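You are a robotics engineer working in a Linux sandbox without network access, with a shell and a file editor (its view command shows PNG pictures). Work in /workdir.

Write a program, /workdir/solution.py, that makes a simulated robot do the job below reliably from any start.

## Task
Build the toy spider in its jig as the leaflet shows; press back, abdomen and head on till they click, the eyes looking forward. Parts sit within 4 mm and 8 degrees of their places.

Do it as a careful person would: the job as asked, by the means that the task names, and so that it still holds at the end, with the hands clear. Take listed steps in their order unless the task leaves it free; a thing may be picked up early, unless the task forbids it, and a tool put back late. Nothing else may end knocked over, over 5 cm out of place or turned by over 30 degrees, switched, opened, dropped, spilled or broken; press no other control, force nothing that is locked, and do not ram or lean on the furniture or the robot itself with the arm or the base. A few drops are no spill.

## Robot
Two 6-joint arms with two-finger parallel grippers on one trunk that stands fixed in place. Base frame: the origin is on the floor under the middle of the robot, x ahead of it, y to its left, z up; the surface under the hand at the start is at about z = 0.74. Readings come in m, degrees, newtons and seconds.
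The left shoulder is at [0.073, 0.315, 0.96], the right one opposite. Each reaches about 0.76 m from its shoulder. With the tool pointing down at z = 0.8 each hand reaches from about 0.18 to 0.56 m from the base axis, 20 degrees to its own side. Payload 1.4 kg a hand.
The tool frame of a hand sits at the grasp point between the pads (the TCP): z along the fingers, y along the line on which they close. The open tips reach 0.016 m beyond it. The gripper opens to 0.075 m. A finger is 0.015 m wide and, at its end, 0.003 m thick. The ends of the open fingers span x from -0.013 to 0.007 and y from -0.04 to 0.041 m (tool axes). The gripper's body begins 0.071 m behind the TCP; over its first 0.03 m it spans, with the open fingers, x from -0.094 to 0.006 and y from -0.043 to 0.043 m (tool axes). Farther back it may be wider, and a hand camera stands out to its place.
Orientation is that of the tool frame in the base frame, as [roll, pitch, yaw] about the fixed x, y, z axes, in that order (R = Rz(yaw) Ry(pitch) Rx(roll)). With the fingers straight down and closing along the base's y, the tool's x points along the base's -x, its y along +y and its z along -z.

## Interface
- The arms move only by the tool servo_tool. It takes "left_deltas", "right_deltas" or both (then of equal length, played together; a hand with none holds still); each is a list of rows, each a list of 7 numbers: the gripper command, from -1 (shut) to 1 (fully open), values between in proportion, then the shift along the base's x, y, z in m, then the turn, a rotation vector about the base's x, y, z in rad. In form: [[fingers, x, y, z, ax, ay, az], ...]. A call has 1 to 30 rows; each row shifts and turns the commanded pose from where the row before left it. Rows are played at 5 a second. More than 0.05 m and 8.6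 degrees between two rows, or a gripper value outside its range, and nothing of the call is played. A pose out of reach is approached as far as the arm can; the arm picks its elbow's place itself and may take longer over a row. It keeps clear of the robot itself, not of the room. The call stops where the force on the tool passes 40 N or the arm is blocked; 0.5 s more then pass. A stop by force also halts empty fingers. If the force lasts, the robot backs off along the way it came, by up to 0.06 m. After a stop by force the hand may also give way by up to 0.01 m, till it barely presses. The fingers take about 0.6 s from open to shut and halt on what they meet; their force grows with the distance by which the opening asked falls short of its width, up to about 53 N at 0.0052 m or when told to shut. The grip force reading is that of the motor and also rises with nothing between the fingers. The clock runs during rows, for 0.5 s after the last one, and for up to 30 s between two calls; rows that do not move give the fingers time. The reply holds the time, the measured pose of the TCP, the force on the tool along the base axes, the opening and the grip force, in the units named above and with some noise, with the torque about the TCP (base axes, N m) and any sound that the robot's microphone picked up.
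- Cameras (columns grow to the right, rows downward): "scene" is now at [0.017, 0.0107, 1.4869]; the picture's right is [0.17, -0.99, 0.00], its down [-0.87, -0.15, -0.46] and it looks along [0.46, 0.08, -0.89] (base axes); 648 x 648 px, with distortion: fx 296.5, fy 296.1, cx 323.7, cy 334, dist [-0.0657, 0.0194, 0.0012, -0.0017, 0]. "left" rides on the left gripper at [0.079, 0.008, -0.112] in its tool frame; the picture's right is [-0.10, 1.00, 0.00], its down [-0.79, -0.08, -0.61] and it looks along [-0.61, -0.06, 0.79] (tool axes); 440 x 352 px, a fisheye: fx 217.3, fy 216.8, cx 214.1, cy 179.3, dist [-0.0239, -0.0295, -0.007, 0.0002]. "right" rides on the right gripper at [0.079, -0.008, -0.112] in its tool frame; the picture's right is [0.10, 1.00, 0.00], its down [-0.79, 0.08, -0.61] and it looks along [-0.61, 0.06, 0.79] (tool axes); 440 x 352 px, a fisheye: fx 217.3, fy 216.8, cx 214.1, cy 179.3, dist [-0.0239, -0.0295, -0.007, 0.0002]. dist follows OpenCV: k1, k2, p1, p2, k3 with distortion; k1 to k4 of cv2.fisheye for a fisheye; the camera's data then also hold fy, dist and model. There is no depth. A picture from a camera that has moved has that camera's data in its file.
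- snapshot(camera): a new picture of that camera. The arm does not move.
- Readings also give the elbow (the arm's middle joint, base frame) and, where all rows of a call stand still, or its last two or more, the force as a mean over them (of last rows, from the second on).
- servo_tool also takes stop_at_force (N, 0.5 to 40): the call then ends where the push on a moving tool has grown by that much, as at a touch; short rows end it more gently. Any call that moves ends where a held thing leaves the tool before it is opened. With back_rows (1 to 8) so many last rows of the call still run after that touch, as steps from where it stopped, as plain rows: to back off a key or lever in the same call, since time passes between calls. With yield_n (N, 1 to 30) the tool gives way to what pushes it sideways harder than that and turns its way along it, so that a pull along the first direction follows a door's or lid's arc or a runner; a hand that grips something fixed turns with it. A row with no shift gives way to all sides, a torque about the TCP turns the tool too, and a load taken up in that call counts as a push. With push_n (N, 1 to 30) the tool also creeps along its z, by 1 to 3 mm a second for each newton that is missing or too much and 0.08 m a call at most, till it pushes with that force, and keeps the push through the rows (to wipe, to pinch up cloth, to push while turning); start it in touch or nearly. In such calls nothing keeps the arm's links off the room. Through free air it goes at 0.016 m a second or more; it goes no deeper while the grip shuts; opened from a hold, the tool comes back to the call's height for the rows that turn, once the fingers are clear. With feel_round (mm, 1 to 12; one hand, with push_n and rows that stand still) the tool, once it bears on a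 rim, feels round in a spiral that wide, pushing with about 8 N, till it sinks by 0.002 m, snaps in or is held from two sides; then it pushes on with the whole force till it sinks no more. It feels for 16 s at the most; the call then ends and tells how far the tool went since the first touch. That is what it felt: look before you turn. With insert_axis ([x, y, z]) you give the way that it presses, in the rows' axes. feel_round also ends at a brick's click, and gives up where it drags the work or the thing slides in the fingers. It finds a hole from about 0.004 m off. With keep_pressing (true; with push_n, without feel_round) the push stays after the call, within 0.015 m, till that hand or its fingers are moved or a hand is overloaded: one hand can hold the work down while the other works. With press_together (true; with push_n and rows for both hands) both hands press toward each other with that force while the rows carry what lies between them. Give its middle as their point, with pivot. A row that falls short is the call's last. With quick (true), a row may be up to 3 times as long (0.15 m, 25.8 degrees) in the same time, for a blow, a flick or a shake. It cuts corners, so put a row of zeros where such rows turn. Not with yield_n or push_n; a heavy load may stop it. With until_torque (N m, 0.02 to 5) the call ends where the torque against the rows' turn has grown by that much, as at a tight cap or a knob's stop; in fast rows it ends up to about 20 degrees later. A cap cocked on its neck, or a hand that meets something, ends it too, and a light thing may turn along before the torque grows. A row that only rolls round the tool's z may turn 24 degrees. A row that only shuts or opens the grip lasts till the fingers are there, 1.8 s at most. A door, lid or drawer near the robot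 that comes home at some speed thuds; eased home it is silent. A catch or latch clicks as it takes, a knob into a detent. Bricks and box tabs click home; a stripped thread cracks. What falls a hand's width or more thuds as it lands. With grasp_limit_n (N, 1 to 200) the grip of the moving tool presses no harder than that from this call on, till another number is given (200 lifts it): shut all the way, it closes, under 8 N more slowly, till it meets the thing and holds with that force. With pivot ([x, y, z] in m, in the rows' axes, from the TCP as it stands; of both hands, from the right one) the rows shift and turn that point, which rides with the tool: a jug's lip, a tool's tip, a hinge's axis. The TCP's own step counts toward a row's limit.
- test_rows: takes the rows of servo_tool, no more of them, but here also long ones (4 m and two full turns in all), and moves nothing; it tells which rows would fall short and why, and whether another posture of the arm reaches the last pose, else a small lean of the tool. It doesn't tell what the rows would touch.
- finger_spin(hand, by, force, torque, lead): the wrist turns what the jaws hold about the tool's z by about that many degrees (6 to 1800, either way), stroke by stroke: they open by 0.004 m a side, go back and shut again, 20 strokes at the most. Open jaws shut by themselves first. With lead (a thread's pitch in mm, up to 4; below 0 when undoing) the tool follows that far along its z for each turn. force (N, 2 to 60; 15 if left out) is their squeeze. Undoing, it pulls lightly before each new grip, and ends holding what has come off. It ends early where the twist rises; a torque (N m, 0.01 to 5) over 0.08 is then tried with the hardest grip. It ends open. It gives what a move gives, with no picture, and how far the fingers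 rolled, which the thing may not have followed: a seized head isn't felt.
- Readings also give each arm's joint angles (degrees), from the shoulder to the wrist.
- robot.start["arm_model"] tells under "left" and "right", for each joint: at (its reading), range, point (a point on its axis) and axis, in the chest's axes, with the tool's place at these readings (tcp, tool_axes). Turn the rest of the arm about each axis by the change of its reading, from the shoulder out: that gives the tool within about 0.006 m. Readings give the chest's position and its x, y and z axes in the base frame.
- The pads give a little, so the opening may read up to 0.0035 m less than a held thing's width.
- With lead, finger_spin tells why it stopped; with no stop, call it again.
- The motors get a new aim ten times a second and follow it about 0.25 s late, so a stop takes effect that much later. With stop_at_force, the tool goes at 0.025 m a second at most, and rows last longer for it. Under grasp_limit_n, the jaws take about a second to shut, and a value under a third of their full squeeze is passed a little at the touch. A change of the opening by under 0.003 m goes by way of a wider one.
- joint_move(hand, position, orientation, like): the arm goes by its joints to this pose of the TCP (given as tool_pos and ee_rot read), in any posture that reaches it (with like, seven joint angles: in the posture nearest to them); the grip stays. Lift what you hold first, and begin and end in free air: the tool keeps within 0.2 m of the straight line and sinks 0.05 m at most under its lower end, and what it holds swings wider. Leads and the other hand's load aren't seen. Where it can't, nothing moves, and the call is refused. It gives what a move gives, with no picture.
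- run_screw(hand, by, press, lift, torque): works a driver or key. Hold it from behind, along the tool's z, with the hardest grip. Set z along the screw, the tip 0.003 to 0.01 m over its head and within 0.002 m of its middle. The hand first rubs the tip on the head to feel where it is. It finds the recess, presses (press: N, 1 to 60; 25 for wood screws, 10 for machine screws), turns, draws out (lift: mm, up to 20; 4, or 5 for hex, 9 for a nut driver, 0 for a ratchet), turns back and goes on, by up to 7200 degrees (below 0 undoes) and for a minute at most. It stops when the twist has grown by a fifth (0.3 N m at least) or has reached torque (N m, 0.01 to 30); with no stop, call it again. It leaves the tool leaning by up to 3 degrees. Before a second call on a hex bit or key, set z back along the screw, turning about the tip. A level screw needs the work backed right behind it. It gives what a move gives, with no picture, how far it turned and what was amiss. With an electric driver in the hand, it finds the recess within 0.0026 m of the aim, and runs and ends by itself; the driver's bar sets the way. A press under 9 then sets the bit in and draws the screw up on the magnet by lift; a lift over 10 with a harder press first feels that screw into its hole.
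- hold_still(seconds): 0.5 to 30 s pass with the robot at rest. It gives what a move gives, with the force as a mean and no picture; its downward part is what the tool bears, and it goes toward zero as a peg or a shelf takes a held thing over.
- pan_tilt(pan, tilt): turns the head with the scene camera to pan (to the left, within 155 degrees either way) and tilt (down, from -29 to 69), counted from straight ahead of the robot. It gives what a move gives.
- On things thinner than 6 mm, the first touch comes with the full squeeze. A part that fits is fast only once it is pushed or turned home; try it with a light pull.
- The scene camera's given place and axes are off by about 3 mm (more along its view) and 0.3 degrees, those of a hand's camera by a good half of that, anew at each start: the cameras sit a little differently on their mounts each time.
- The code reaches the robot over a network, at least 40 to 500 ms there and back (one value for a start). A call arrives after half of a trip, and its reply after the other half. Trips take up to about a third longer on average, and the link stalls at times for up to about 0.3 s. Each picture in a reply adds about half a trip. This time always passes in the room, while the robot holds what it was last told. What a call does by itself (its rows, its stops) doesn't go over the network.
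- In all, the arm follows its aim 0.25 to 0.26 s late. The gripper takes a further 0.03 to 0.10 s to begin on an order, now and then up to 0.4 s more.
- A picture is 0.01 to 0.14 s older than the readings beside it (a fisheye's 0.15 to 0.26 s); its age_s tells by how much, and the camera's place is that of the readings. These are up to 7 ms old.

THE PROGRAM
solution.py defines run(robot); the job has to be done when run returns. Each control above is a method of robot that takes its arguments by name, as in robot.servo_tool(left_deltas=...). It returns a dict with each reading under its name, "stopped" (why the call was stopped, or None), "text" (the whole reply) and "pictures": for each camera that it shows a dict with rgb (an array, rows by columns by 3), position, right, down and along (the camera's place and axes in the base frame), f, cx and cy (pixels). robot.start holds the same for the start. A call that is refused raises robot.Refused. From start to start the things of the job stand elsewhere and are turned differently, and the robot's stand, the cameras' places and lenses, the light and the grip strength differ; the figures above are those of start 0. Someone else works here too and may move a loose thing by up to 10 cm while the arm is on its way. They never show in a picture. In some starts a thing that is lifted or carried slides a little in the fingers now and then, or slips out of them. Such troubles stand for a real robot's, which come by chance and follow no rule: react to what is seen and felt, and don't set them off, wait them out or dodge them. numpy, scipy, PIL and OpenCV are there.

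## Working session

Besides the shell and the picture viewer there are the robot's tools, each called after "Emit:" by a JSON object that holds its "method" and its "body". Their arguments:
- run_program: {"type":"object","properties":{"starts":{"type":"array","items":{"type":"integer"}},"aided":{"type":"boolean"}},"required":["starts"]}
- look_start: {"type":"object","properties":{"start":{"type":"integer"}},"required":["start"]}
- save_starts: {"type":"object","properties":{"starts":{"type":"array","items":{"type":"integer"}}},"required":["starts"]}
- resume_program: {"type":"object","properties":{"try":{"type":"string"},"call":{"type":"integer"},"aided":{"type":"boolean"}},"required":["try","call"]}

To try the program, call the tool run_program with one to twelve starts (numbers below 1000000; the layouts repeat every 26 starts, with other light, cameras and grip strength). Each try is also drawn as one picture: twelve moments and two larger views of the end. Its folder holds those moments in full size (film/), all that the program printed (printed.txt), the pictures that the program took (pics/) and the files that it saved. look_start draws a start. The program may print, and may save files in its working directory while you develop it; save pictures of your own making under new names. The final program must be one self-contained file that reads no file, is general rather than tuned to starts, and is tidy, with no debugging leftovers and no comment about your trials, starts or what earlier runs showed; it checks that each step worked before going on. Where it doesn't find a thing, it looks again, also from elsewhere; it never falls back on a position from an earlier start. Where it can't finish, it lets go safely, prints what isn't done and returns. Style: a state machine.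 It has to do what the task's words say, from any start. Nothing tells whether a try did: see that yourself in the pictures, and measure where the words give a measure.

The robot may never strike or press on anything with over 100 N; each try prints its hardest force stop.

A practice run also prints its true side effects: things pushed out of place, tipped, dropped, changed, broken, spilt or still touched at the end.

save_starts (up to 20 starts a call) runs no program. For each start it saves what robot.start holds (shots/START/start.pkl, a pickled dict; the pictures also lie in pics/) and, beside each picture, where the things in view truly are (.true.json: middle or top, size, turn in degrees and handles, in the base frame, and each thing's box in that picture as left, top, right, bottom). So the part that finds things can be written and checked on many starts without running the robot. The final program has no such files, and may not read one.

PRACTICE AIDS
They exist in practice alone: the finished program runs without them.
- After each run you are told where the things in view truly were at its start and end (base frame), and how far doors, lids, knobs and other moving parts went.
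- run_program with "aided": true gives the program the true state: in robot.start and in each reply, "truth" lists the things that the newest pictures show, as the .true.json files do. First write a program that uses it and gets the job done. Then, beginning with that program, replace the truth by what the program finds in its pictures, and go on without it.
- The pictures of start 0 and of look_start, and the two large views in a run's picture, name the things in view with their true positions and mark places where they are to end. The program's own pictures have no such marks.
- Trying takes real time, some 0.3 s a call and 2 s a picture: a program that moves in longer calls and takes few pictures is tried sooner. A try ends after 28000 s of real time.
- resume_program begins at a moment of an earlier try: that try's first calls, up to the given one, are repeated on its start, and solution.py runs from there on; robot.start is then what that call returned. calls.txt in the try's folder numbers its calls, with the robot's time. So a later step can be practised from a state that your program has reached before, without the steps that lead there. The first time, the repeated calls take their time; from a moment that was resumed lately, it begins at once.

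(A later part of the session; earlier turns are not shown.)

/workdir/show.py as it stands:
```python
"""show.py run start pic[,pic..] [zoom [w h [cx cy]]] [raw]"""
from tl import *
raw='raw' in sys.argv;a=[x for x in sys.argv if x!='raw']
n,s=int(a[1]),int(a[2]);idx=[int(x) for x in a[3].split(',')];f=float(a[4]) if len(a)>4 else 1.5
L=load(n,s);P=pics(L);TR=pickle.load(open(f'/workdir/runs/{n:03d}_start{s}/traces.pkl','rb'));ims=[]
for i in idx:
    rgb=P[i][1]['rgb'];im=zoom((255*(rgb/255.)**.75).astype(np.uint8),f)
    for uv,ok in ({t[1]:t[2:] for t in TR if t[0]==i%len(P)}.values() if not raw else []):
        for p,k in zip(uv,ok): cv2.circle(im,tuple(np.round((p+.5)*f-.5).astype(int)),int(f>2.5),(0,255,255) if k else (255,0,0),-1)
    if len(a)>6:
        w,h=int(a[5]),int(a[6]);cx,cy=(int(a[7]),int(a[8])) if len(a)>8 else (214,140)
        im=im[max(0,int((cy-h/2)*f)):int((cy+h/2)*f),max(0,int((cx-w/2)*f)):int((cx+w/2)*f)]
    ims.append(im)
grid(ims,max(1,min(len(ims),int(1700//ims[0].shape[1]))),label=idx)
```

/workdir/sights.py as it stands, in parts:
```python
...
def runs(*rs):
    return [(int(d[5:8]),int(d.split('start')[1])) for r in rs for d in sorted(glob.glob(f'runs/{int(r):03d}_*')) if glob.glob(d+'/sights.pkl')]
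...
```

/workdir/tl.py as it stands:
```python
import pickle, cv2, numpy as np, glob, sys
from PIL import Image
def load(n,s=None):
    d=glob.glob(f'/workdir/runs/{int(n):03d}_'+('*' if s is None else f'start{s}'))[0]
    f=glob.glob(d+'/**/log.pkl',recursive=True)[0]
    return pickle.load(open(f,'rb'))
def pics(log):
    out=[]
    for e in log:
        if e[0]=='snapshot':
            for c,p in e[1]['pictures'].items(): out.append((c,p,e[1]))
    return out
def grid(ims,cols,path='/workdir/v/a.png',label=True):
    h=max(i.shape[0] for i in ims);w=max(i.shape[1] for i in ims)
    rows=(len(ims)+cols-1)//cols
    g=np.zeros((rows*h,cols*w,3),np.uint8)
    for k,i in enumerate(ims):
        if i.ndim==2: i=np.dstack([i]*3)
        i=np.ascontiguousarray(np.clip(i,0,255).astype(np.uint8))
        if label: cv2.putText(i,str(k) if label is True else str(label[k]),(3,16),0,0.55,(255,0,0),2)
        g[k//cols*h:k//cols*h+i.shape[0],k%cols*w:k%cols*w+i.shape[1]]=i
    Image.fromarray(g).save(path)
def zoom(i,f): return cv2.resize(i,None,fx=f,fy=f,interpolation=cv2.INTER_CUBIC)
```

Emit:
{"method": "run_program", "body": {"starts": [104,105,106,107,109,110,111,113,115,116,117,118], "aided": true}}

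```text
start 104: the program ran to its end; ended at 596 s after 314 calls; force stops 0; side effects: none; picture: runs/022_start104/film.png
truly, at the start (base frame, m): short leg middle [0.471, 0.444, 0.775], turned 93.0 degrees; short leg middle [0.517, 0.447, 0.775], turned 93.0 degrees; long leg middle [0.562, 0.458, 0.777], turned 93.0 degrees; long leg middle [0.608, 0.46, 0.777], turned 93.0 degrees; short leg middle [0.485, -0.176, 0.775], turned -91.0 degrees; short leg middle [0.531, -0.177, 0.775], turned -91.0 degrees; long leg middle [0.577, -0.186, 0.777], turned -91.0 degrees; long leg middle [0.623, -0.188, 0.777], turned -91.0 degrees; spider back middle [0.467, 0.33, 0.752], turned 90.0 degrees; spider abdomen middle [0.434, -0.066, 0.764], turned 64.0 degrees; spider head middle [0.416, 0.107, 0.756], turned -125.0 degrees; treat insert middle [0.545, -0.39, 0.764], turned -80.0 degrees; house side middle [0.31, 0.77, 0.779], turned -90.0 degrees; bare tree middle [0.385, 0.77, 0.796], turned -90.0 degrees; party bucket middle [0.545, -0.625, 0.812], turned 180.0 degrees; slotted block middle [0.385, 0.77, 0.748], turned -90.0 degrees
truly, at the end (base frame, m): short leg middle [0.539, 0.212, 0.775], turned 105.0 degrees; short leg middle [0.57, 0.212, 0.775], turned 75.0 degrees; long leg middle [0.507, 0.203, 0.777], turned 135.0 degrees; long leg middle [0.603, 0.202, 0.777], turned 44.0 degrees; short leg middle [0.54, 0.098, 0.775], turned -104.0 degrees; short leg middle [0.571, 0.098, 0.775], turned -74.0 degrees; long leg middle [0.508, 0.107, 0.777], turned -134.0 degrees; long leg middle [0.603, 0.109, 0.777], turned -43.0 degrees; spider back middle [0.555, 0.155, 0.781], turned 54.0 degrees; spider abdomen middle [0.615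, 0.155, 0.782], turned 54.0 degrees; spider head middle [0.502, 0.155, 0.774], turned -91.0 degrees; ball of twine middle [0.527, 0.59, 0.776], turned -115.0 degrees; leg block middle [0.54, 0.454, 0.751], turned -86.0 degrees; treat insert middle [0.545, -0.39, 0.764], turned -80.0 degrees; party bucket middle [0.545, -0.625, 0.812], turned 180.0 degrees; bare tree middle [0.385, 0.77, 0.796], turned -90.0 degrees
The spider is built.

start 105: the program ran to its end; ended at 630 s after 317 calls; force stops 0; side effects: none; picture: runs/022_start105/film.png
truly, at the start (base frame, m): short leg middle [0.522, 0.242, 0.775], turned 86.0 degrees; short leg middle [0.568, 0.239, 0.775], turned 86.0 degrees; long leg middle [0.615, 0.244, 0.777], turned 86.0 degrees; long leg middle [0.661, 0.242, 0.777], turned 86.0 degrees; short leg middle [0.381, -0.242, 0.775], turned -84.0 degrees; short leg middle [0.427, -0.237, 0.775], turned -84.0 degrees; long leg middle [0.473, -0.24, 0.777], turned -84.0 degrees; long leg middle [0.519, -0.235, 0.777], turned -84.0 degrees; spider back middle [0.702, 0.072, 0.752], turned 125.0 degrees; spider abdomen middle [0.68, -0.224, 0.764], turned -76.0 degrees; spider head middle [0.359, -0.061, 0.756], turned 128.0 degrees; house side middle [0.31, 0.62, 0.779], turned -90.0 degrees; bare tree middle [0.385, 0.62, 0.796], turned -90.0 degrees; slotted block middle [0.385, 0.62, 0.748], turned -90.0 degrees; window gable middle [0.46, 0.62, 0.811], turned -90.0 degrees; ball of twine middle [0.542, 0.381, 0.776], turned -94.0 degrees
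truly, at the end (base frame, m): short leg middle [0.54, 0.062, 0.775], turned 105.0 degrees; short leg middle [0.571, 0.062, 0.775], turned 75.0 degrees; long leg middle [0.508, 0.053, 0.777], turned 134.0 degrees; long leg middle [0.603, 0.052, 0.777], turned 44.0 degrees; short leg middle [0.571, -0.052, 0.775], turned -75.0 degrees; short leg middle [0.54, -0.052, 0.775], turned -105.0 degrees; long leg middle [0.508, -0.043, 0.777], turned -135.0 degrees; long leg middle [0.603, -0.042, 0.777], turned -45.0 degrees; spider back middle [0.555, 0.005, 0.781], turned 90.0 degrees; spider abdomen middle [0.615, 0.005, 0.782], turned -29.0 degrees; spider head middle [0.502, 0.005, 0.774], turned -90.0 degrees; house side middle [0.31, 0.62, 0.779], turned -90.0 degrees; slotted block middle [0.385, 0.62, 0.748], turned -90.0 degrees; window gable middle [0.46, 0.62, 0.811], turned -90.0 degrees; ball of twine middle [0.542, 0.381, 0.776], turned -94.0 degrees; treat insert middle [0.545, -0.54, 0.764], turned -80.0 degrees
The spider is built.

start 106: the program ran to its end; ended at 612 s after 314 calls; force stops 0; side effects: none; picture: runs/022_start106/film.png
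truly, at the start (base frame, m): short leg middle [0.335, 0.186, 0.775], turned 91.0 degrees; short leg middle [0.381, 0.187, 0.775], turned 91.0 degrees; long leg middle [0.427, 0.196, 0.777], turned 91.0 degrees; long leg middle [0.473, 0.197, 0.777], turned 91.0 degrees; short leg middle [0.415, -0.35, 0.775], turned -52.0 degrees; short leg middle [0.451, -0.322, 0.775], turned -52.0 degrees; long leg middle [0.492, -0.3, 0.777], turned -52.0 degrees; long leg middle [0.529, -0.272, 0.777], turned -52.0 degrees; spider back middle [0.301, 0.026, 0.752], turned -113.0 degrees; spider abdomen middle [0.321, -0.122, 0.764], turned -2.0 degrees; spider head middle [0.482, -0.172, 0.756], turned 2.0 degrees; leg block middle [0.404, 0.191, 0.751], turned -89.0 degrees; spider belly middle [0.509, -0.045, 0.762], turned -90.0 degrees; leg block middle [0.472, -0.311, 0.751], turned -52.0 degrees; ball of twine middle [0.465, 0.334, 0.776], turned -60.0 degrees
truly, at the end (base frame, m): short leg middle [0.489, 0.012, 0.775], turned 105.0 degrees; short leg middle [0.52, 0.012, 0.775], turned 75.0 degrees; long leg middle [0.458, 0.003, 0.777], turned 134.0 degrees; long leg middle [0.553, 0.002, 0.777], turned 44.0 degrees; short leg middle [0.52, -0.102, 0.775], turned -75.0 degrees; short leg middle [0.49, -0.102, 0.775], turned -105.0 degrees; long leg middle [0.553, -0.092, 0.777], turned -45.0 degrees; long leg middle [0.458, -0.093, 0.777], turned -135.0 degrees; spider back middle [0.505, -0.045, 0.781], turned -97.0 degrees; spider abdomen middle [0.565, -0.045, 0.782], turned 0.0 degrees; spider head middle [0.452, -0.045, 0.774], turned -90.0 degrees; house side middle [0.26, 0.57, 0.779], turned -90.0 degrees; bare tree middle [0.335, 0.57, 0.796],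 turned -90.0 degrees; window gable middle [0.41, 0.57, 0.811], turned -90.0 degrees; slotted block middle [0.335, 0.57, 0.748], turned -90.0 degrees; ball of twine middle [0.465, 0.334, 0.776], turned -60.0 degrees
The spider is built.

start 107: the program ran to its end; ended at 715 s after 339 calls; force stops 0; side effects: none; picture: runs/022_start107/film.png
truly, at the start (base frame, m): short leg middle [0.368, 0.17, 0.775], turned 88.0 degrees; short leg middle [0.414, 0.169, 0.775], turned 88.0 degrees; long leg middle [0.46, 0.175, 0.777], turned 88.0 degrees; long leg middle [0.506, 0.173, 0.777], turned 88.0 degrees; short leg middle [0.473, -0.318, 0.775], turned -96.0 degrees; short leg middle [0.519, -0.323, 0.775], turned -96.0 degrees; long leg middle [0.563, -0.336, 0.777], turned -96.0 degrees; long leg middle [0.609, -0.341, 0.777], turned -96.0 degrees; spider back middle [0.318, 0.006, 0.752], turned 62.0 degrees; spider abdomen middle [0.34, -0.192, 0.764], turned -77.0 degrees; spider head middle [0.641, 0.053, 0.756], turned 146.0 degrees; bare tree middle [0.335, 0.57, 0.796], turned -90.0 degrees; house side middle [0.26, 0.57, 0.779], turned -90.0 degrees; window gable middle [0.41, 0.57, 0.811], turned -90.0 degrees; slotted block middle [0.335, 0.57, 0.748], turned -90.0 degrees; ball of twine middle [0.469, 0.35, 0.776], turned -67.0 degrees
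truly, at the end (base frame, m): short leg middle [0.49, 0.013, 0.775], turned 105.0 degrees; short leg middle [0.521, 0.012, 0.775], turned 75.0 degrees; long leg middle [0.459, 0.004, 0.777], turned 134.0 degrees; long leg middle [0.553, 0.002, 0.777], turned 44.0 degrees; short leg middle [0.49, -0.102, 0.775], turned -106.0 degrees; short leg middle [0.52, -0.102, 0.775], turned -76.0 degrees; long leg middle [0.552, -0.093, 0.777], turned -46.0 degrees; long leg middle [0.459, -0.093, 0.777], turned -135.0 degrees; spider back middle [0.505, -0.045, 0.781], turned 80.0 degrees; spider abdomen middle [0.565, -0.045, 0.782], turned -92.0 degrees; spider head middle [0.452, -0.045, 0.774], turned -91.0 degrees; house side middle [0.26, 0.57, 0.779], turned -90.0 degrees; bare tree middle [0.335, 0.57, 0.796], turned -90.0 degrees; window gable middle [0.41, 0.57, 0.811], turned -90.0 degrees; slotted block middle [0.335, 0.57, 0.748], turned -90.0 degrees; ball of twine middle [0.469, 0.35, 0.776], turned -67.0 degrees
In state PICK: the fingers missed the abdomen.
The spider is built.

start 109: the program ran to its end; ended at 564 s after 320 calls; force stops 0; side effects: none; picture: runs/022_start109/film.png
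truly, at the start (base frame, m): short leg middle [0.486, 0.413, 0.775], turned 70.0 degrees; short leg middle [0.53, 0.397, 0.775], turned 70.0 degrees; long leg middle [0.576, 0.389, 0.777], turned 70.0 degrees; long leg middle [0.619, 0.373, 0.777], turned 70.0 degrees; short leg middle [0.466, -0.229, 0.775], turned -94.0 degrees; short leg middle [0.512, -0.233, 0.775], turned -94.0 degrees; long leg middle [0.558, -0.244, 0.777], turned -94.0 degrees; long leg middle [0.603, -0.248, 0.777], turned -94.0 degrees; spider back middle [0.619, -0.051, 0.752], turned 139.0 degrees; spider abdomen middle [0.522, -0.083, 0.764], turned -40.0 degrees; spider head middle [0.318, -0.018, 0.756], turned 144.0 degrees; ball of twine middle [0.427, 0.552, 0.776], turned -84.0 degrees; treat insert middle [0.495, -0.44, 0.764], turned -80.0 degrees; house side middle [0.26, 0.72, 0.779], turned -90.0 degrees; bare tree middle [0.335, 0.72, 0.796], turned -90.0 degrees; window gable middle [0.41, 0.72, 0.811], turned -90.0 degrees
truly, at the end (base frame, m): short leg middle [0.52, 0.163, 0.775], turned 75.0 degrees; short leg middle [0.489, 0.162, 0.775], turned 105.0 degrees; long leg middle [0.457, 0.153, 0.777], turned 135.0 degrees; long leg middle [0.553, 0.153, 0.777], turned 45.0 degrees; short leg middle [0.489, 0.048, 0.775], turned -106.0 degrees; short leg middle [0.521, 0.048, 0.775], turned -75.0 degrees; long leg middle [0.459, 0.057, 0.777], turned -134.0 degrees; long leg middle [0.553, 0.058, 0.777], turned -44.0 degrees; spider back middle [0.505, 0.105, 0.781], turned -176.0 degrees; spider abdomen middle [0.565, 0.106, 0.782], turned -53.0 degrees; spider head middle [0.452, 0.105, 0.774], turned -90.0 degrees; ball of twine middle [0.427, 0.552, 0.776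], turned -84.0 degrees; treat insert middle [0.495, -0.44, 0.764], turned -80.0 degrees; bare tree middle [0.335, 0.72, 0.796], turned -90.0 degrees; window gable middle [0.41, 0.72, 0.811], turned -90.0 degrees; slotted block middle [0.335, 0.72, 0.748], turned -90.0 degrees
The spider is built.

start 110: the program ran to its end; ended at 594 s after 334 calls; force stops 0; side effects: none; picture: runs/022_start110/film.png
truly, at the start (base frame, m): short leg middle [0.31, 0.199, 0.775], turned 90.0 degrees; short leg middle [0.356, 0.199, 0.775], turned 90.0 degrees; long leg middle [0.402, 0.207, 0.777], turned 90.0 degrees; long leg middle [0.448, 0.207, 0.777], turned 90.0 degrees; short leg middle [0.536, -0.223, 0.775], turned -72.0 degrees; short leg middle [0.58, -0.209, 0.775], turned -72.0 degrees; long leg middle [0.626, -0.203, 0.777], turned -72.0 degrees; long leg middle [0.67, -0.189, 0.777], turned -72.0 degrees; spider back middle [0.673, -0.032, 0.752], turned -70.0 degrees; spider abdomen middle [0.424, -0.383, 0.764], turned 155.0 degrees; spider head middle [0.562, 0.188, 0.756], turned -11.0 degrees; leg block middle [0.379, 0.203, 0.751], turned -90.0 degrees; spider belly middle [0.509, 0.005, 0.762], turned -90.0 degrees; treat insert middle [0.495, -0.54, 0.764], turned -80.0 degrees; ball of twine middle [0.45, 0.444, 0.776], turned -80.0 degrees; party bucket middle [0.495, -0.775, 0.812], turned 180.0 degrees
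truly, at the end (base frame, m): short leg middle [0.49, 0.062, 0.775], turned 106.0 degrees; short leg middle [0.521, 0.063, 0.775], turned 75.0 degrees; long leg middle [0.553, 0.053, 0.777], turned 45.0 degrees; long leg middle [0.458, 0.053, 0.777], turned 134.0 degrees; short leg middle [0.52, -0.052, 0.775], turned -76.0 degrees; short leg middle [0.49, -0.052, 0.775], turned -105.0 degrees; long leg middle [0.553, -0.042, 0.777], turned -45.0 degrees; long leg middle [0.458, -0.043, 0.777], turned -135.0 degrees; spider back middle [0.505, 0.005, 0.781], turned -13.0 degrees; spider abdomen middle [0.565, 0.005, 0.782], turned -141.0 degrees; spider head middle [0.452, 0.005, 0.774], turned -92.0 degrees; house side middle [0.26, 0.62, 0.779], turned -90.0 degrees; bare tree middle [0.335, 0.62, 0.796], turned -90.0 degrees; ball of twine middle [0.45, 0.444, 0.776], turned -80.0 degrees; window gable middle [0.41, 0.62, 0.811], turned -90.0 degrees; slotted block middle [0.335, 0.62, 0.748], turned -90.0 degrees
The spider is built.

start 111: the program ran to its end; ended at 645 s after 332 calls; force stops 0; side effects: none; picture: runs/022_start111/film.png
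truly, at the start (base frame, m): short leg middle [0.318, 0.344, 0.775], turned 91.0 degrees; short leg middle [0.364, 0.345, 0.775], turned 91.0 degrees; long leg middle [0.41, 0.354, 0.777], turned 91.0 degrees; long leg middle [0.456, 0.355, 0.777], turned 91.0 degrees; short leg middle [0.502, -0.162, 0.775], turned -75.0 degrees; short leg middle [0.547, -0.15, 0.775], turned -75.0 degrees; long leg middle [0.593, -0.146, 0.777], turned -75.0 degrees; long leg middle [0.638, -0.134, 0.777], turned -75.0 degrees; spider back middle [0.763, 0.356, 0.752], turned 102.0 degrees; spider abdomen middle [0.655, 0.08, 0.764], turned 87.0 degrees; spider head middle [0.399, -0.157, 0.756], turned -149.0 degrees; treat insert middle [0.495, -0.44, 0.764], turned -80.0 degrees; house side middle [0.26, 0.72, 0.779], turned -90.0 degrees; bare tree middle [0.335, 0.72, 0.796], turned -90.0 degrees; leg block middle [0.387, 0.35, 0.751], turned -89.0 degrees; window gable middle [0.41, 0.72, 0.811], turned -90.0 degrees
truly, at the end (base frame, m): short leg middle [0.52, 0.162, 0.775], turned 75.0 degrees; short leg middle [0.49, 0.162, 0.775], turned 106.0 degrees; long leg middle [0.553, 0.152, 0.777], turned 45.0 degrees; long leg middle [0.458, 0.152, 0.777], turned 135.0 degrees; short leg middle [0.52, 0.048, 0.775], turned -76.0 degrees; short leg middle [0.489, 0.048, 0.775], turned -106.0 degrees; long leg middle [0.458, 0.057, 0.777], turned -134.0 degrees; long leg middle [0.553, 0.057, 0.777], turned -45.0 degrees; spider back middle [0.505, 0.105, 0.781], turned -48.0 degrees; spider abdomen middle [0.565, 0.105, 0.782], turned 82.0 degrees; spider head middle [0.452, 0.105, 0.774], turned -90.0 degrees; leg block middle [0.387, 0.351, 0.751], turned -90.0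 degrees; ball of twine middle [0.516, 0.489, 0.776], turned -57.0 degrees; treat insert middle [0.495, -0.44, 0.764], turned -80.0 degrees; bare tree middle [0.335, 0.72, 0.796], turned -90.0 degrees; window gable middle [0.41, 0.72, 0.811], turned -90.0 degrees
In state PICK: the back is not seen where it was.
The spider is built.

start 113: the program ran to its end; ended at 689 s after 326 calls; force stops 0; side effects: none; picture: runs/022_start113/film.png
truly, at the start (base frame, m): short leg middle [0.464, 0.296, 0.775], turned 87.0 degrees; short leg middle [0.51, 0.294, 0.775], turned 87.0 degrees; long leg middle [0.556, 0.299, 0.777], turned 87.0 degrees; long leg middle [0.602, 0.297, 0.777], turned 87.0 degrees; short leg middle [0.454, -0.304, 0.775], turned -86.0 degrees; short leg middle [0.5, -0.3, 0.775], turned -86.0 degrees; long leg middle [0.547, -0.305, 0.777], turned -86.0 degrees; long leg middle [0.593, -0.301, 0.777], turned -86.0 degrees; spider back middle [0.541, 0.166, 0.752], turned 172.0 degrees; spider abdomen middle [0.357, -0.144, 0.764], turned 3.0 degrees; spider head middle [0.511, -0.197, 0.756], turned 91.0 degrees; house side middle [0.26, 0.62, 0.779], turned -90.0 degrees; bare tree middle [0.335, 0.62, 0.796], turned -90.0 degrees; window gable middle [0.41, 0.62, 0.811], turned -90.0 degrees; slotted block middle [0.335, 0.62, 0.748], turned -90.0 degrees; ball of twine middle [0.507, 0.431, 0.776], turned -64.0 degrees
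truly, at the end (base frame, m): short leg middle [0.489, 0.062, 0.775], turned 105.0 degrees; short leg middle [0.52, 0.062, 0.775], turned 75.0 degrees; long leg middle [0.552, 0.052, 0.777], turned 45.0 degrees; long leg middle [0.458, 0.053, 0.777], turned 134.0 degrees; short leg middle [0.52, -0.052, 0.775], turned -75.0 degrees; short leg middle [0.49, -0.052, 0.775], turned -105.0 degrees; long leg middle [0.458, -0.044, 0.777], turned -133.0 degrees; long leg middle [0.552, -0.043, 0.777], turned -45.0 degrees; spider back middle [0.505, 0.005, 0.781], turned 126.0 degrees; spider abdomen middle [0.565, 0.005, 0.782], turned 9.0 degrees; spider head middle [0.452, 0.005, 0.774], turned -90.0 degrees; house side middle [0.26, 0.62, 0.779], turned -90.0 degrees; bare tree middle [0.335, 0.62, 0.796], turned -90.0 degrees; window gable middle [0.41, 0.62, 0.811], turned -90.0 degrees; slotted block middle [0.335, 0.62, 0.748], turned -90.0 degrees; ball of twine middle [0.507, 0.431, 0.776], turned -64.0 degrees
The spider is built.

start 115: the program ran to its end; ended at 569 s after 317 calls; force stops 0; side effects: none; picture: runs/022_start115/film.png
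truly, at the start (base frame, m): short leg middle [0.421, 0.246, 0.775], turned 100.0 degrees; short leg middle [0.466, 0.254, 0.775], turned 100.0 degrees; long leg middle [0.51, 0.27, 0.777], turned 100.0 degrees; long leg middle [0.555, 0.278, 0.777], turned 100.0 degrees; short leg middle [0.462, -0.269, 0.775], turned -105.0 degrees; short leg middle [0.507, -0.281, 0.775], turned -105.0 degrees; long leg middle [0.549, -0.301, 0.777], turned -105.0 degrees; long leg middle [0.593, -0.313, 0.777], turned -105.0 degrees; spider back middle [0.343, -0.021, 0.752], turned 77.0 degrees; spider abdomen middle [0.502, -0.148, 0.764], turned 39.0 degrees; spider head middle [0.413, 0.052, 0.756], turned -92.0 degrees; leg block middle [0.488, 0.262, 0.751], turned -80.0 degrees; spider belly middle [0.558, 0.005, 0.762], turned -90.0 degrees; treat insert middle [0.545, -0.54, 0.764], turned -80.0 degrees; ball of twine middle [0.581, 0.409, 0.776], turned -100.0 degrees; leg block middle [0.528, -0.291, 0.751], turned -105.0 degrees
truly, at the end (base frame, m): short leg middle [0.571, 0.062, 0.775], turned 75.0 degrees; short leg middle [0.54, 0.062, 0.775], turned 105.0 degrees; long leg middle [0.508, 0.052, 0.777], turned 135.0 degrees; long leg middle [0.603, 0.052, 0.777], turned 44.0 degrees; short leg middle [0.571, -0.052, 0.775], turned -75.0 degrees; short leg middle [0.54, -0.052, 0.775], turned -105.0 degrees; long leg middle [0.508, -0.043, 0.777], turned -136.0 degrees; long leg middle [0.603, -0.042, 0.777], turned -44.0 degrees; spider back middle [0.555, 0.005, 0.781], turned 99.0 degrees; spider abdomen middle [0.615, 0.005, 0.782], turned 66.0 degrees; spider head middle [0.502, 0.005, 0.774], turned -91.0 degrees; house side middle [0.31, 0.62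, 0.779], turned -90.0 degrees; bare tree middle [0.385, 0.62, 0.796], turned -90.0 degrees; slotted block middle [0.385, 0.62, 0.748], turned -90.0 degrees; window gable middle [0.46, 0.62, 0.811], turned -90.0 degrees; treat insert middle [0.545, -0.54, 0.764], turned -80.0 degrees
In state APPROACH: the abdomen is not seen where it was.
The spider is built.

start 116: the program ran to its end; ended at 706 s after 317 calls; force stops 0; side effects: none; picture: runs/022_start116/film.png
truly, at the start (base frame, m): short leg middle [0.386, 0.381, 0.775], turned 85.0 degrees; short leg middle [0.432, 0.377, 0.775], turned 85.0 degrees; long leg middle [0.479, 0.381, 0.777], turned 85.0 degrees; long leg middle [0.524, 0.377, 0.777], turned 85.0 degrees; short leg middle [0.493, -0.209, 0.775], turned -71.0 degrees; short leg middle [0.536, -0.194, 0.775], turned -71.0 degrees; long leg middle [0.583, -0.187, 0.777], turned -71.0 degrees; long leg middle [0.626, -0.172, 0.777], turned -71.0 degrees; spider back middle [0.609, 0.278, 0.752], turned 108.0 degrees; spider abdomen middle [0.307, -0.094, 0.764], turned 58.0 degrees; spider head middle [0.355, 0.078, 0.756], turned 90.0 degrees; treat insert middle [0.495, -0.44, 0.764], turned -80.0 degrees; leg block middle [0.455, 0.379, 0.751], turned -95.0 degrees; spider belly middle [0.509, 0.105, 0.762], turned -90.0 degrees; party bucket middle [0.495, -0.675, 0.812], turned 180.0 degrees; ball of twine middle [0.474, 0.529, 0.776], turned -72.0 degrees
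truly, at the end (base frame, m): short leg middle [0.489, 0.162, 0.775], turned 106.0 degrees; short leg middle [0.52, 0.162, 0.775], turned 75.0 degrees; long leg middle [0.458, 0.153, 0.777], turned 134.0 degrees; long leg middle [0.552, 0.152, 0.777], turned 45.0 degrees; short leg middle [0.521, 0.048, 0.775], turned -74.0 degrees; short leg middle [0.49, 0.048, 0.775], turned -105.0 degrees; long leg middle [0.458, 0.057, 0.777], turned -134.0 degrees; long leg middle [0.553, 0.058, 0.777], turned -44.0 degrees; spider back middle [0.505, 0.105, 0.781], turned 13.0 degrees; spider abdomen middle [0.565, 0.105, 0.782], turned 154.0 degrees; spider head middle [0.452, 0.105, 0.774], turned -89.0 degrees; ball of twine middle [0.474, 0.529, 0.776], turned -72.0 degrees; leg block middle [0.455, 0.379, 0.751], turned -95.0 degrees; treat insert middle [0.495, -0.44, 0.764], turned -80.0 degrees; bare tree middle [0.335, 0.72, 0.796], turned -90.0 degrees; window gable middle [0.41, 0.72, 0.811], turned -90.0 degrees
In state PICK: the back is not seen where it was.
The spider is built.

start 117: the program ran to its end; ended at 576 s after 305 calls; force stops 0; side effects: none; picture: runs/022_start117/film.png
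truly, at the start (base frame, m): short leg middle [0.51, 0.382, 0.775], turned 97.0 degrees; short leg middle [0.556, 0.387, 0.775], turned 97.0 degrees; long leg middle [0.601, 0.401, 0.777], turned 97.0 degrees; long leg middle [0.646, 0.407, 0.777], turned 97.0 degrees; short leg middle [0.321, -0.129, 0.775], turned -119.0 degrees; short leg middle [0.361, -0.151, 0.775], turned -119.0 degrees; long leg middle [0.398, -0.18, 0.777], turned -119.0 degrees; long leg middle [0.438, -0.202, 0.777], turned -119.0 degrees; spider back middle [0.348, 0.258, 0.752], turned 148.0 degrees; spider abdomen middle [0.374, 0.001, 0.764], turned 39.0 degrees; spider head middle [0.296, 0.087, 0.756], turned 144.0 degrees; leg block middle [0.379, -0.165, 0.751], turned -119.0 degrees; house side middle [0.26, 0.77, 0.779], turned -90.0 degrees; spider belly middle [0.508, 0.155, 0.762], turned -90.0 degrees; bare tree middle [0.335, 0.77, 0.796], turned -90.0 degrees; ball of twine middle [0.503, 0.581, 0.776], turned -76.0 degrees
truly, at the end (base frame, m): short leg middle [0.52, 0.213, 0.775], turned 75.0 degrees; short leg middle [0.489, 0.212, 0.775], turned 106.0 degrees; long leg middle [0.457, 0.203, 0.777], turned 135.0 degrees; long leg middle [0.553, 0.202, 0.777], turned 44.0 degrees; short leg middle [0.52, 0.098, 0.775], turned -75.0 degrees; short leg middle [0.489, 0.098, 0.775], turned -105.0 degrees; long leg middle [0.457, 0.108, 0.777], turned -135.0 degrees; long leg middle [0.553, 0.108, 0.777], turned -44.0 degrees; spider back middle [0.505, 0.155, 0.781], turned 90.0 degrees; spider abdomen middle [0.565, 0.155, 0.782], turned 135.0 degrees; spider head middle [0.452, 0.156, 0.774], turned -91.0 degrees; ball of twine middle [0.503, 0.581, 0.776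], turned -76.0 degrees; treat insert middle [0.495, -0.39, 0.764], turned -80.0 degrees; party bucket middle [0.495, -0.625, 0.812], turned -180.0 degrees; window gable middle [0.41, 0.77, 0.811], turned -90.0 degrees; leg block middle [0.581, 0.397, 0.751], turned -82.0 degrees
The spider is built.

start 118: the program ran to its end; ended at 720 s after 336 calls; force stops 0; side effects: none; picture: runs/022_start118/film.png
truly, at the start (base frame, m): short leg middle [0.365, 0.396, 0.775], turned 88.0 degrees; short leg middle [0.411, 0.394, 0.775], turned 88.0 degrees; long leg middle [0.458, 0.401, 0.777], turned 88.0 degrees; long leg middle [0.504, 0.4, 0.777], turned 88.0 degrees; short leg middle [0.466, -0.185, 0.775], turned -111.0 degrees; short leg middle [0.509, -0.201, 0.775], turned -111.0 degrees; long leg middle [0.549, -0.225, 0.777], turned -111.0 degrees; long leg middle [0.592, -0.242, 0.777], turned -111.0 degrees; spider back middle [0.583, 0.355, 0.752], turned 19.0 degrees; spider abdomen middle [0.243, 0.02, 0.764], turned -8.0 degrees; spider head middle [0.358, -0.017, 0.756], turned -51.0 degrees; house side middle [0.26, 0.72, 0.779], turned -90.0 degrees; treat insert middle [0.495, -0.44, 0.764], turned -80.0 degrees; ball of twine middle [0.457, 0.524, 0.776], turned -106.0 degrees; bare tree middle [0.335, 0.72, 0.796], turned -90.0 degrees; leg block middle [0.435, 0.398, 0.751], turned -92.0 degrees
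truly, at the end (base frame, m): short leg middle [0.489, 0.162, 0.775], turned 106.0 degrees; short leg middle [0.521, 0.163, 0.775], turned 75.0 degrees; long leg middle [0.458, 0.401, 0.777], turned 89.0 degrees; long leg middle [0.504, 0.4, 0.777], turned 89.0 degrees; short leg middle [0.49, 0.048, 0.775], turned -106.0 degrees; short leg middle [0.521, 0.049, 0.775], turned -74.0 degrees; long leg middle [0.548, -0.231, 0.777], turned -113.0 degrees; long leg middle [0.553, 0.058, 0.777], turned -45.0 degrees; spider back middle [0.583, 0.355, 0.752], turned 19.0 degrees; spider abdomen middle [0.243, 0.02, 0.764], turned -8.0 degrees; spider head middle [0.358, -0.017, 0.756], turned -51.0 degrees; ball of twine middle [0.457, 0.524, 0.776], turned -106.0 degrees; leg block middle [0.434, 0.398, 0.751], turned -91.0 degrees; treat insert middle [0.495, -0.44, 0.764], turned -80.0 degrees; bare tree middle [0.335, 0.72, 0.796], turned -90.0 degrees; window gable middle [0.41, 0.72, 0.811], turned -90.0 degrees
In state APPROACH: the rack is not seen where it was.
In state APPROACH: the rack is not seen where it was.
In state APPROACH: the rack is not seen where it was.
In state APPROACH: the rack is not seen where it was.
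In state APPROACH: the rack is not seen where it was.
In state APPROACH: the rack is not seen where it was.
In state APPROACH: the rack is not seen where it was.
In state APPROACH: the rack is not seen where it was.
In state APPROACH: the rack is not seen where it was.
In state APPROACH: the rack is not seen where it was.
In state APPROACH: the rack is not seen where it was.
In state APPROACH: the rack is not seen where it was.
In state APPROACH: the rack is not seen where it was.
In state APPROACH: the rack is not seen where it was.
In state APPROACH: the rack is not seen where it was.
In state PICK: the rack is not seen where it was.
In state PICK: the rack is not seen where it was.
In state PICK: the rack is not seen where it was.
In state PICK: the rack is not seen where it was.
In state APPROACH: the rack is not seen where it was.
In state APPROACH: the rack is not seen where it was.
Too much has gone wrong to go on.
Not seen in place: the spider's front left long leg, the spider's rear right long leg, the spider's front right long leg, the spider's back, the spider's abdomen, the spider's head.
```

```bash
cd /workdir; python3 summ.py 22 | grep -v "=>" | cut -c1-330; grep "loose\|=====" runs/022_start118/notes.txt | sed -n '30,52p' | cut -c1-150
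```

```text
104 t=589  | shLr23. | shLr23. | shRr56. | shLr51. | loRr51. | loRS38. | loLr31. | loLr22. | baL20. | abL35. | heL15. 
105 t=621  | baL~51 | shLr32. | shLr37. | shRr37. | shRr46. | loRr36. | loRS37. | loLr36. | loLr60. | baL30. | abR48. | heL20 | heL20. 
106 t=604  | shLr32. | shRr23. | shRr23. | shRr23. | loRr22. | loRr27. | loLr31. | loRr51. | baR20. | abR30.. | heR15 | heR15. 
107 t=706  | heL~45 | shLr32. | shRr27. | shRr23. | shRr23. | loRr22. | loRr31. | loLr31. | loRr51. | baR20. | abR30 [c260 p73 the fingers missed the abdomen] | abR30. | heL~45 | heL20. 
109 t=557  | shLr15. | shLr15. | shRr41. | shRr51. | loRr36. | loRS37. | loLr27. | loLr18. | baR40.. | abL30. | heL10 | heL15 | heL15. 
110 t=586  | baR~54 | shLr23. | shLF10. | shRr27. | shRr37. | loRr36. | loRS52. | loLr27. | loLr31. | baL20. | abR35. | heL20. 
111 t=637  | baL~55 | shLr15. | shLr19. | shRr41. | shRr56. | loRr41. | loRS41. | loLr18. | loLr22. | baL15 [c240 p69 the back is not seen where it was] | baR40. | abL45. | heL30. 
113 t=680  | shLr23. | shLr27. | shRr27. | shRr32. | loRr27. | loRS38. | loLr27. | loLr41. | baL20. | abL30. | heR15 | heR~15 | heR15. 
115 t=562  | shLr32. | shLr41. | shRr32. | shRr37. | loRr31. | loRF20. | loLr36. | loLF20. | baR35. | abR40 [c250 p71 the abdomen is not seen where it was] | abR40. | heL20. 
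116 t=697  | shLr15. | shLr15. | shRr41. | shRr51. | loRr36. | loRS41. | loLr18. | loLr14. | baL25 [c223 p65 the back is not seen where it was] | baL35. | abL35. | heR35 | heL10. 
117 t=569  | shLr12. | shLr19. | shLr15. | shLr23. | loRr46. | loLr31. | loLr36. | loLr27. | baL15. | abL30. | heL15 | heL15. 
118 t=712  | shLr15. | shLr15. | shRr41. | shLr41 [c99 p28 the rack is not seen where it was] | shLr41. | loRr36. | loLr60 [c158 p44 the rack is not seen where it was] | loLr60 [c166 p46 the rack is not seen where it was] | loLr60 [c175 p48 the rack is not seen where it was] | loLr60 [c183 p50 the rack is not seen where it was] 
c136 p38 loose 0.92 rack [ 0.  -0.   0.3  0.1 -0.3  0. ] part [ 0.   0.   0.   0.  -0.  -0.1] 
c136 p38 loose 0.95 long leg [ 0. -0.  0. -0. -0. -0.] part [-0.1  0.   0.2 -0.4 -0.8 -0.3] TRUE d[ 7.  10.1 -0.5] z0.777 dyaw 0 tilt 0
c141 p39 loose 0.92 rack [ 0.2 -0.2 -1.   0.   0.1  0. ] part [ 0.8 -1.1  0.  -0.  -0.  -0.2] 
c154 p43 ===== long leg left True 31 14.00 60.42
c158 p44 loose 0.39 rack [-0.3 -0.4  3.5  0.4  1.4  0.1] part [15.2  2.6  0.   0.   0.  -1. ] 
c163 p45 ===== long leg left True 32 14.00 60.42
c166 p46 loose 0.42 rack [ 0.9 -0.9  1.9 -0.  -0.9 -0. ] part [-1.2  3.2  0.   0.   0.   0.5] 
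c171 p47 ===== long leg left True 32 14.00 60.42
c175 p48 loose 0.52 rack [ 0.4 -0.3 -2.6  0.2 -0.5 -0.1] part [ 3.8 -0.4  0.   0.   0.   0.2] 
c180 p49 ===== long leg left True 32 14.00 60.42
c183 p50 loose 0.34 rack [ 1.3 -1.   0.6  0.1 -0.9 -0. ] part [-1.4  3.8  0.   0.   0.   0.5] 
c188 p51 ===== long leg left True 32 14.00 60.42
c192 p52 loose 0.34 rack [ 0.9 -0.9  2.1 -0.3 -0.9 -0. ] part [1.1 3.  0.  0.  0.  0.5] 
c197 p53 ===== long leg left True 32 14.00 60.42
c201 p54 loose 0.55 rack [ 1.6 -1.  -1.6  0.2 -1.9 -0.1] part [-5.3  3.9  0.   0.   0.   1.1] 
c206 p55 ===== long leg left True 32 14.00 60.42
c210 p56 loose 0.51 rack [ 0.3  0.1 -2.8 -0.6 -0.7 -0. ] part [ 6.1 -2.3  0.   0.   0.   0.7] 
c215 p57 ===== long leg left True 32 14.00 60.42
c218 p58 loose 0.46 rack [ 0.3 -0.  -2.3 -0.5 -0.5 -0. ] part [ 4.3 -1.7  0.   0.   0.   0.5] 
c223 p59 ===== long leg left True 32 14.00 60.42
c226 p60 loose 0.59 rack [ 0.8 -0.2 -3.1 -0.3 -0.5 -0. ] part [ 5.2 -2.8  0.   0.   0.   0.4] 
c231 p61 ===== long leg left True 32 14.00 60.42
c235 p62 loose 0.45 rack [ 0.8 -0.9  2.2 -0.1 -1.  -0. ] part [-0.2  3.1  0.   0.   0.   0.6] 
```

```bash
cd /workdir && python3 show.py 22 118 28,44,48 1.27; grep "mount\|jig" runs/022_start118/notes.txt | head -8 | cut -c1-140;  grep -h "loose.*rack" runs/022_*/notes.txt | awk '{print $4}' | sort -n | head -60 | xargs
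```

```text
c7 p1 mount [-0.7  1.5  1.2 -0.   0.   0.1]
c9 p2 mount [ 0.  -0.2 -0.3 -0.   0.   0. ]
c13 p3 jig 0.97 0.95 [ -1.3 -10.4  -4.7  -0.2   1.1  -1.5] belly [ 0.4  0.3 -0.1]
c17 p4 mount [ 0.8  0.5  2.2  0.  -0.  -0.1]
c19 p5 mount [ 0.  -0.2 -0.4  0.   0.   0. ]
c23 p6 jig 0.95 0.95 [ 0.5  1.2 -7.2  4.   3.6 -0.5] belly [ 0.3 -0.5  0.1]
c35 p10 jig 0.88 0.96 [-3.9  0.9  6.9 -0.1 -0.1  0. ] belly [ 0.  -0.1  0.3]
c37 p11 jig 0.71 0.94 [ 1.7 -1.   1.5  0.2  0.2 -0. ] belly [ 0.1 -0.2  0.2]
0.31 0.34 0.34 0.36 0.37 0.39 0.41 0.42 0.45 0.46 0.49 0.49 0.50 0.51 0.52 0.53 0.53 0.55 0.55 0.59 0.60 0.61 0.65 0.65 0.72 0.74 0.74 0.76 0.83 0.86 0.89 0.89 0.89 0.89 0.89 0.90 0.90 0.90 0.90 0.90 0.90 0.91 0.91 0.91 0.91 0.91 0.91 0.92 0.92 0.92 0.92 0.92 0.92 0.92 0.92 0.92 0.92 0.92 0.92 0.92
```

View /workdir/v/a.png

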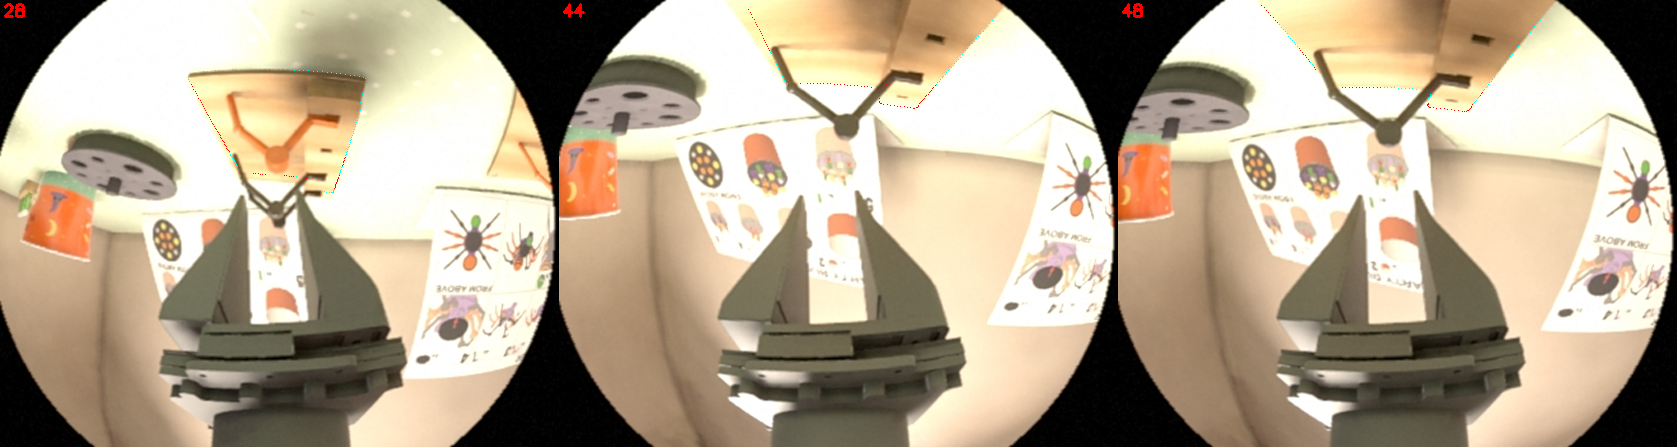

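```bash
cd /workdir && python3 - <<'E'
from sights import *
out=[]
for run,s in runs(14,15,16,21,22):
    P=pics(load(run,s));o=f'{s}:'
    for c in('left','right'):
        v=[((p[1]['rgb'].min(2)>245).mean(),p[1]['rgb'][40:300,80:350].mean()) for p in P if p[0]==c or c in str(p[0])]
        if v: o+=f' {max(v)[0]*100:.0f}%/{np.median([x[1] for x in v]):.0f}'
    out.append(o)
print('; '.join(out))
im=pics(load(22,118))[44][1]['rgb']
print(im[58:76:2,225].tolist());print(im[76:92:2,268].tolist());print(im[50,300:322:3].tolist());print(im[30,150:170:3].tolist())
E
```

```text
11: 3%/113 3%/126; 12: 0%/96 0%/107; 13: 1%/119 0%/101; 14: 1%/107 0%/120; 15: 1%/104 0%/109; 16: 0%/113 0%/123; 2: 4%/137 1%/131; 5: 2%/123 0%/108; 6: 0%/104 3%/123; 7: 3%/118 0%/122; 8: 1%/129 5%/111; 9: 1%/114 0%/117; 17: 1%/117 5%/133; 19: 0%/120 0%/129; 20: 4%/133 0%/125; 22: 3%/133 19%/152; 24: 0%/113 21%/136; 3: 3%/128 17%/136; 1: 0%/104 0%/103; 10: 0%/107 0%/126; 17: 1%/117 3%/135; 18: 0%/110 7%/134; 19: 0%/118 0%/126; 21: 2%/109 0%/125; 23: 5%/138 11%/144; 24: 0%/114 13%/137; 25: 2%/115 0%/118; 3: 3%/130 13%/140; 4: 12%/137 16%/153; 8: 2%/130 2%/135; 0: 22%/135 18%/142; 11: 0%/125 3%/146; 13: 0%/127 0%/113; 9: 0%/120 0%/130; 104: 0%/108 0%/124; 105: 1%/104 0%/121; 106: 0%/113 1%/119; 107: 1%/104 0%/127; 109: 2%/132 0%/115; 110: 1%/121 4%/131; 111: 1%/112 1%/123; 113: 1%/115 3%/134; 115: 1%/110 0%/122; 116: 15%/163 0%/124; 117: 6%/127 5%/130; 118: 20%/167 4%/135
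[[255, 255, 186], [255, 255, 195], [255, 255, 197], [254, 254, 184], [255, 255, 220], [255, 255, 253], [254, 253, 253], [255, 255, 255], [255, 255, 255]]
[[193, 158, 93], [255, 255, 197], [255, 255, 206], [251, 251, 219], [255, 255, 251], [255, 255, 255], [255, 255, 255], [255, 255, 255]]
[[236, 167, 100], [243, 175, 105], [248, 179, 109], [241, 184, 117], [255, 255, 224], [254, 255, 251], [255, 255, 252], [255, 254, 252]]
[[255, 255, 246], [255, 254, 187], [255, 250, 163], [254, 248, 161], [255, 250, 161], [255, 250, 161], [255, 251, 162]]
```

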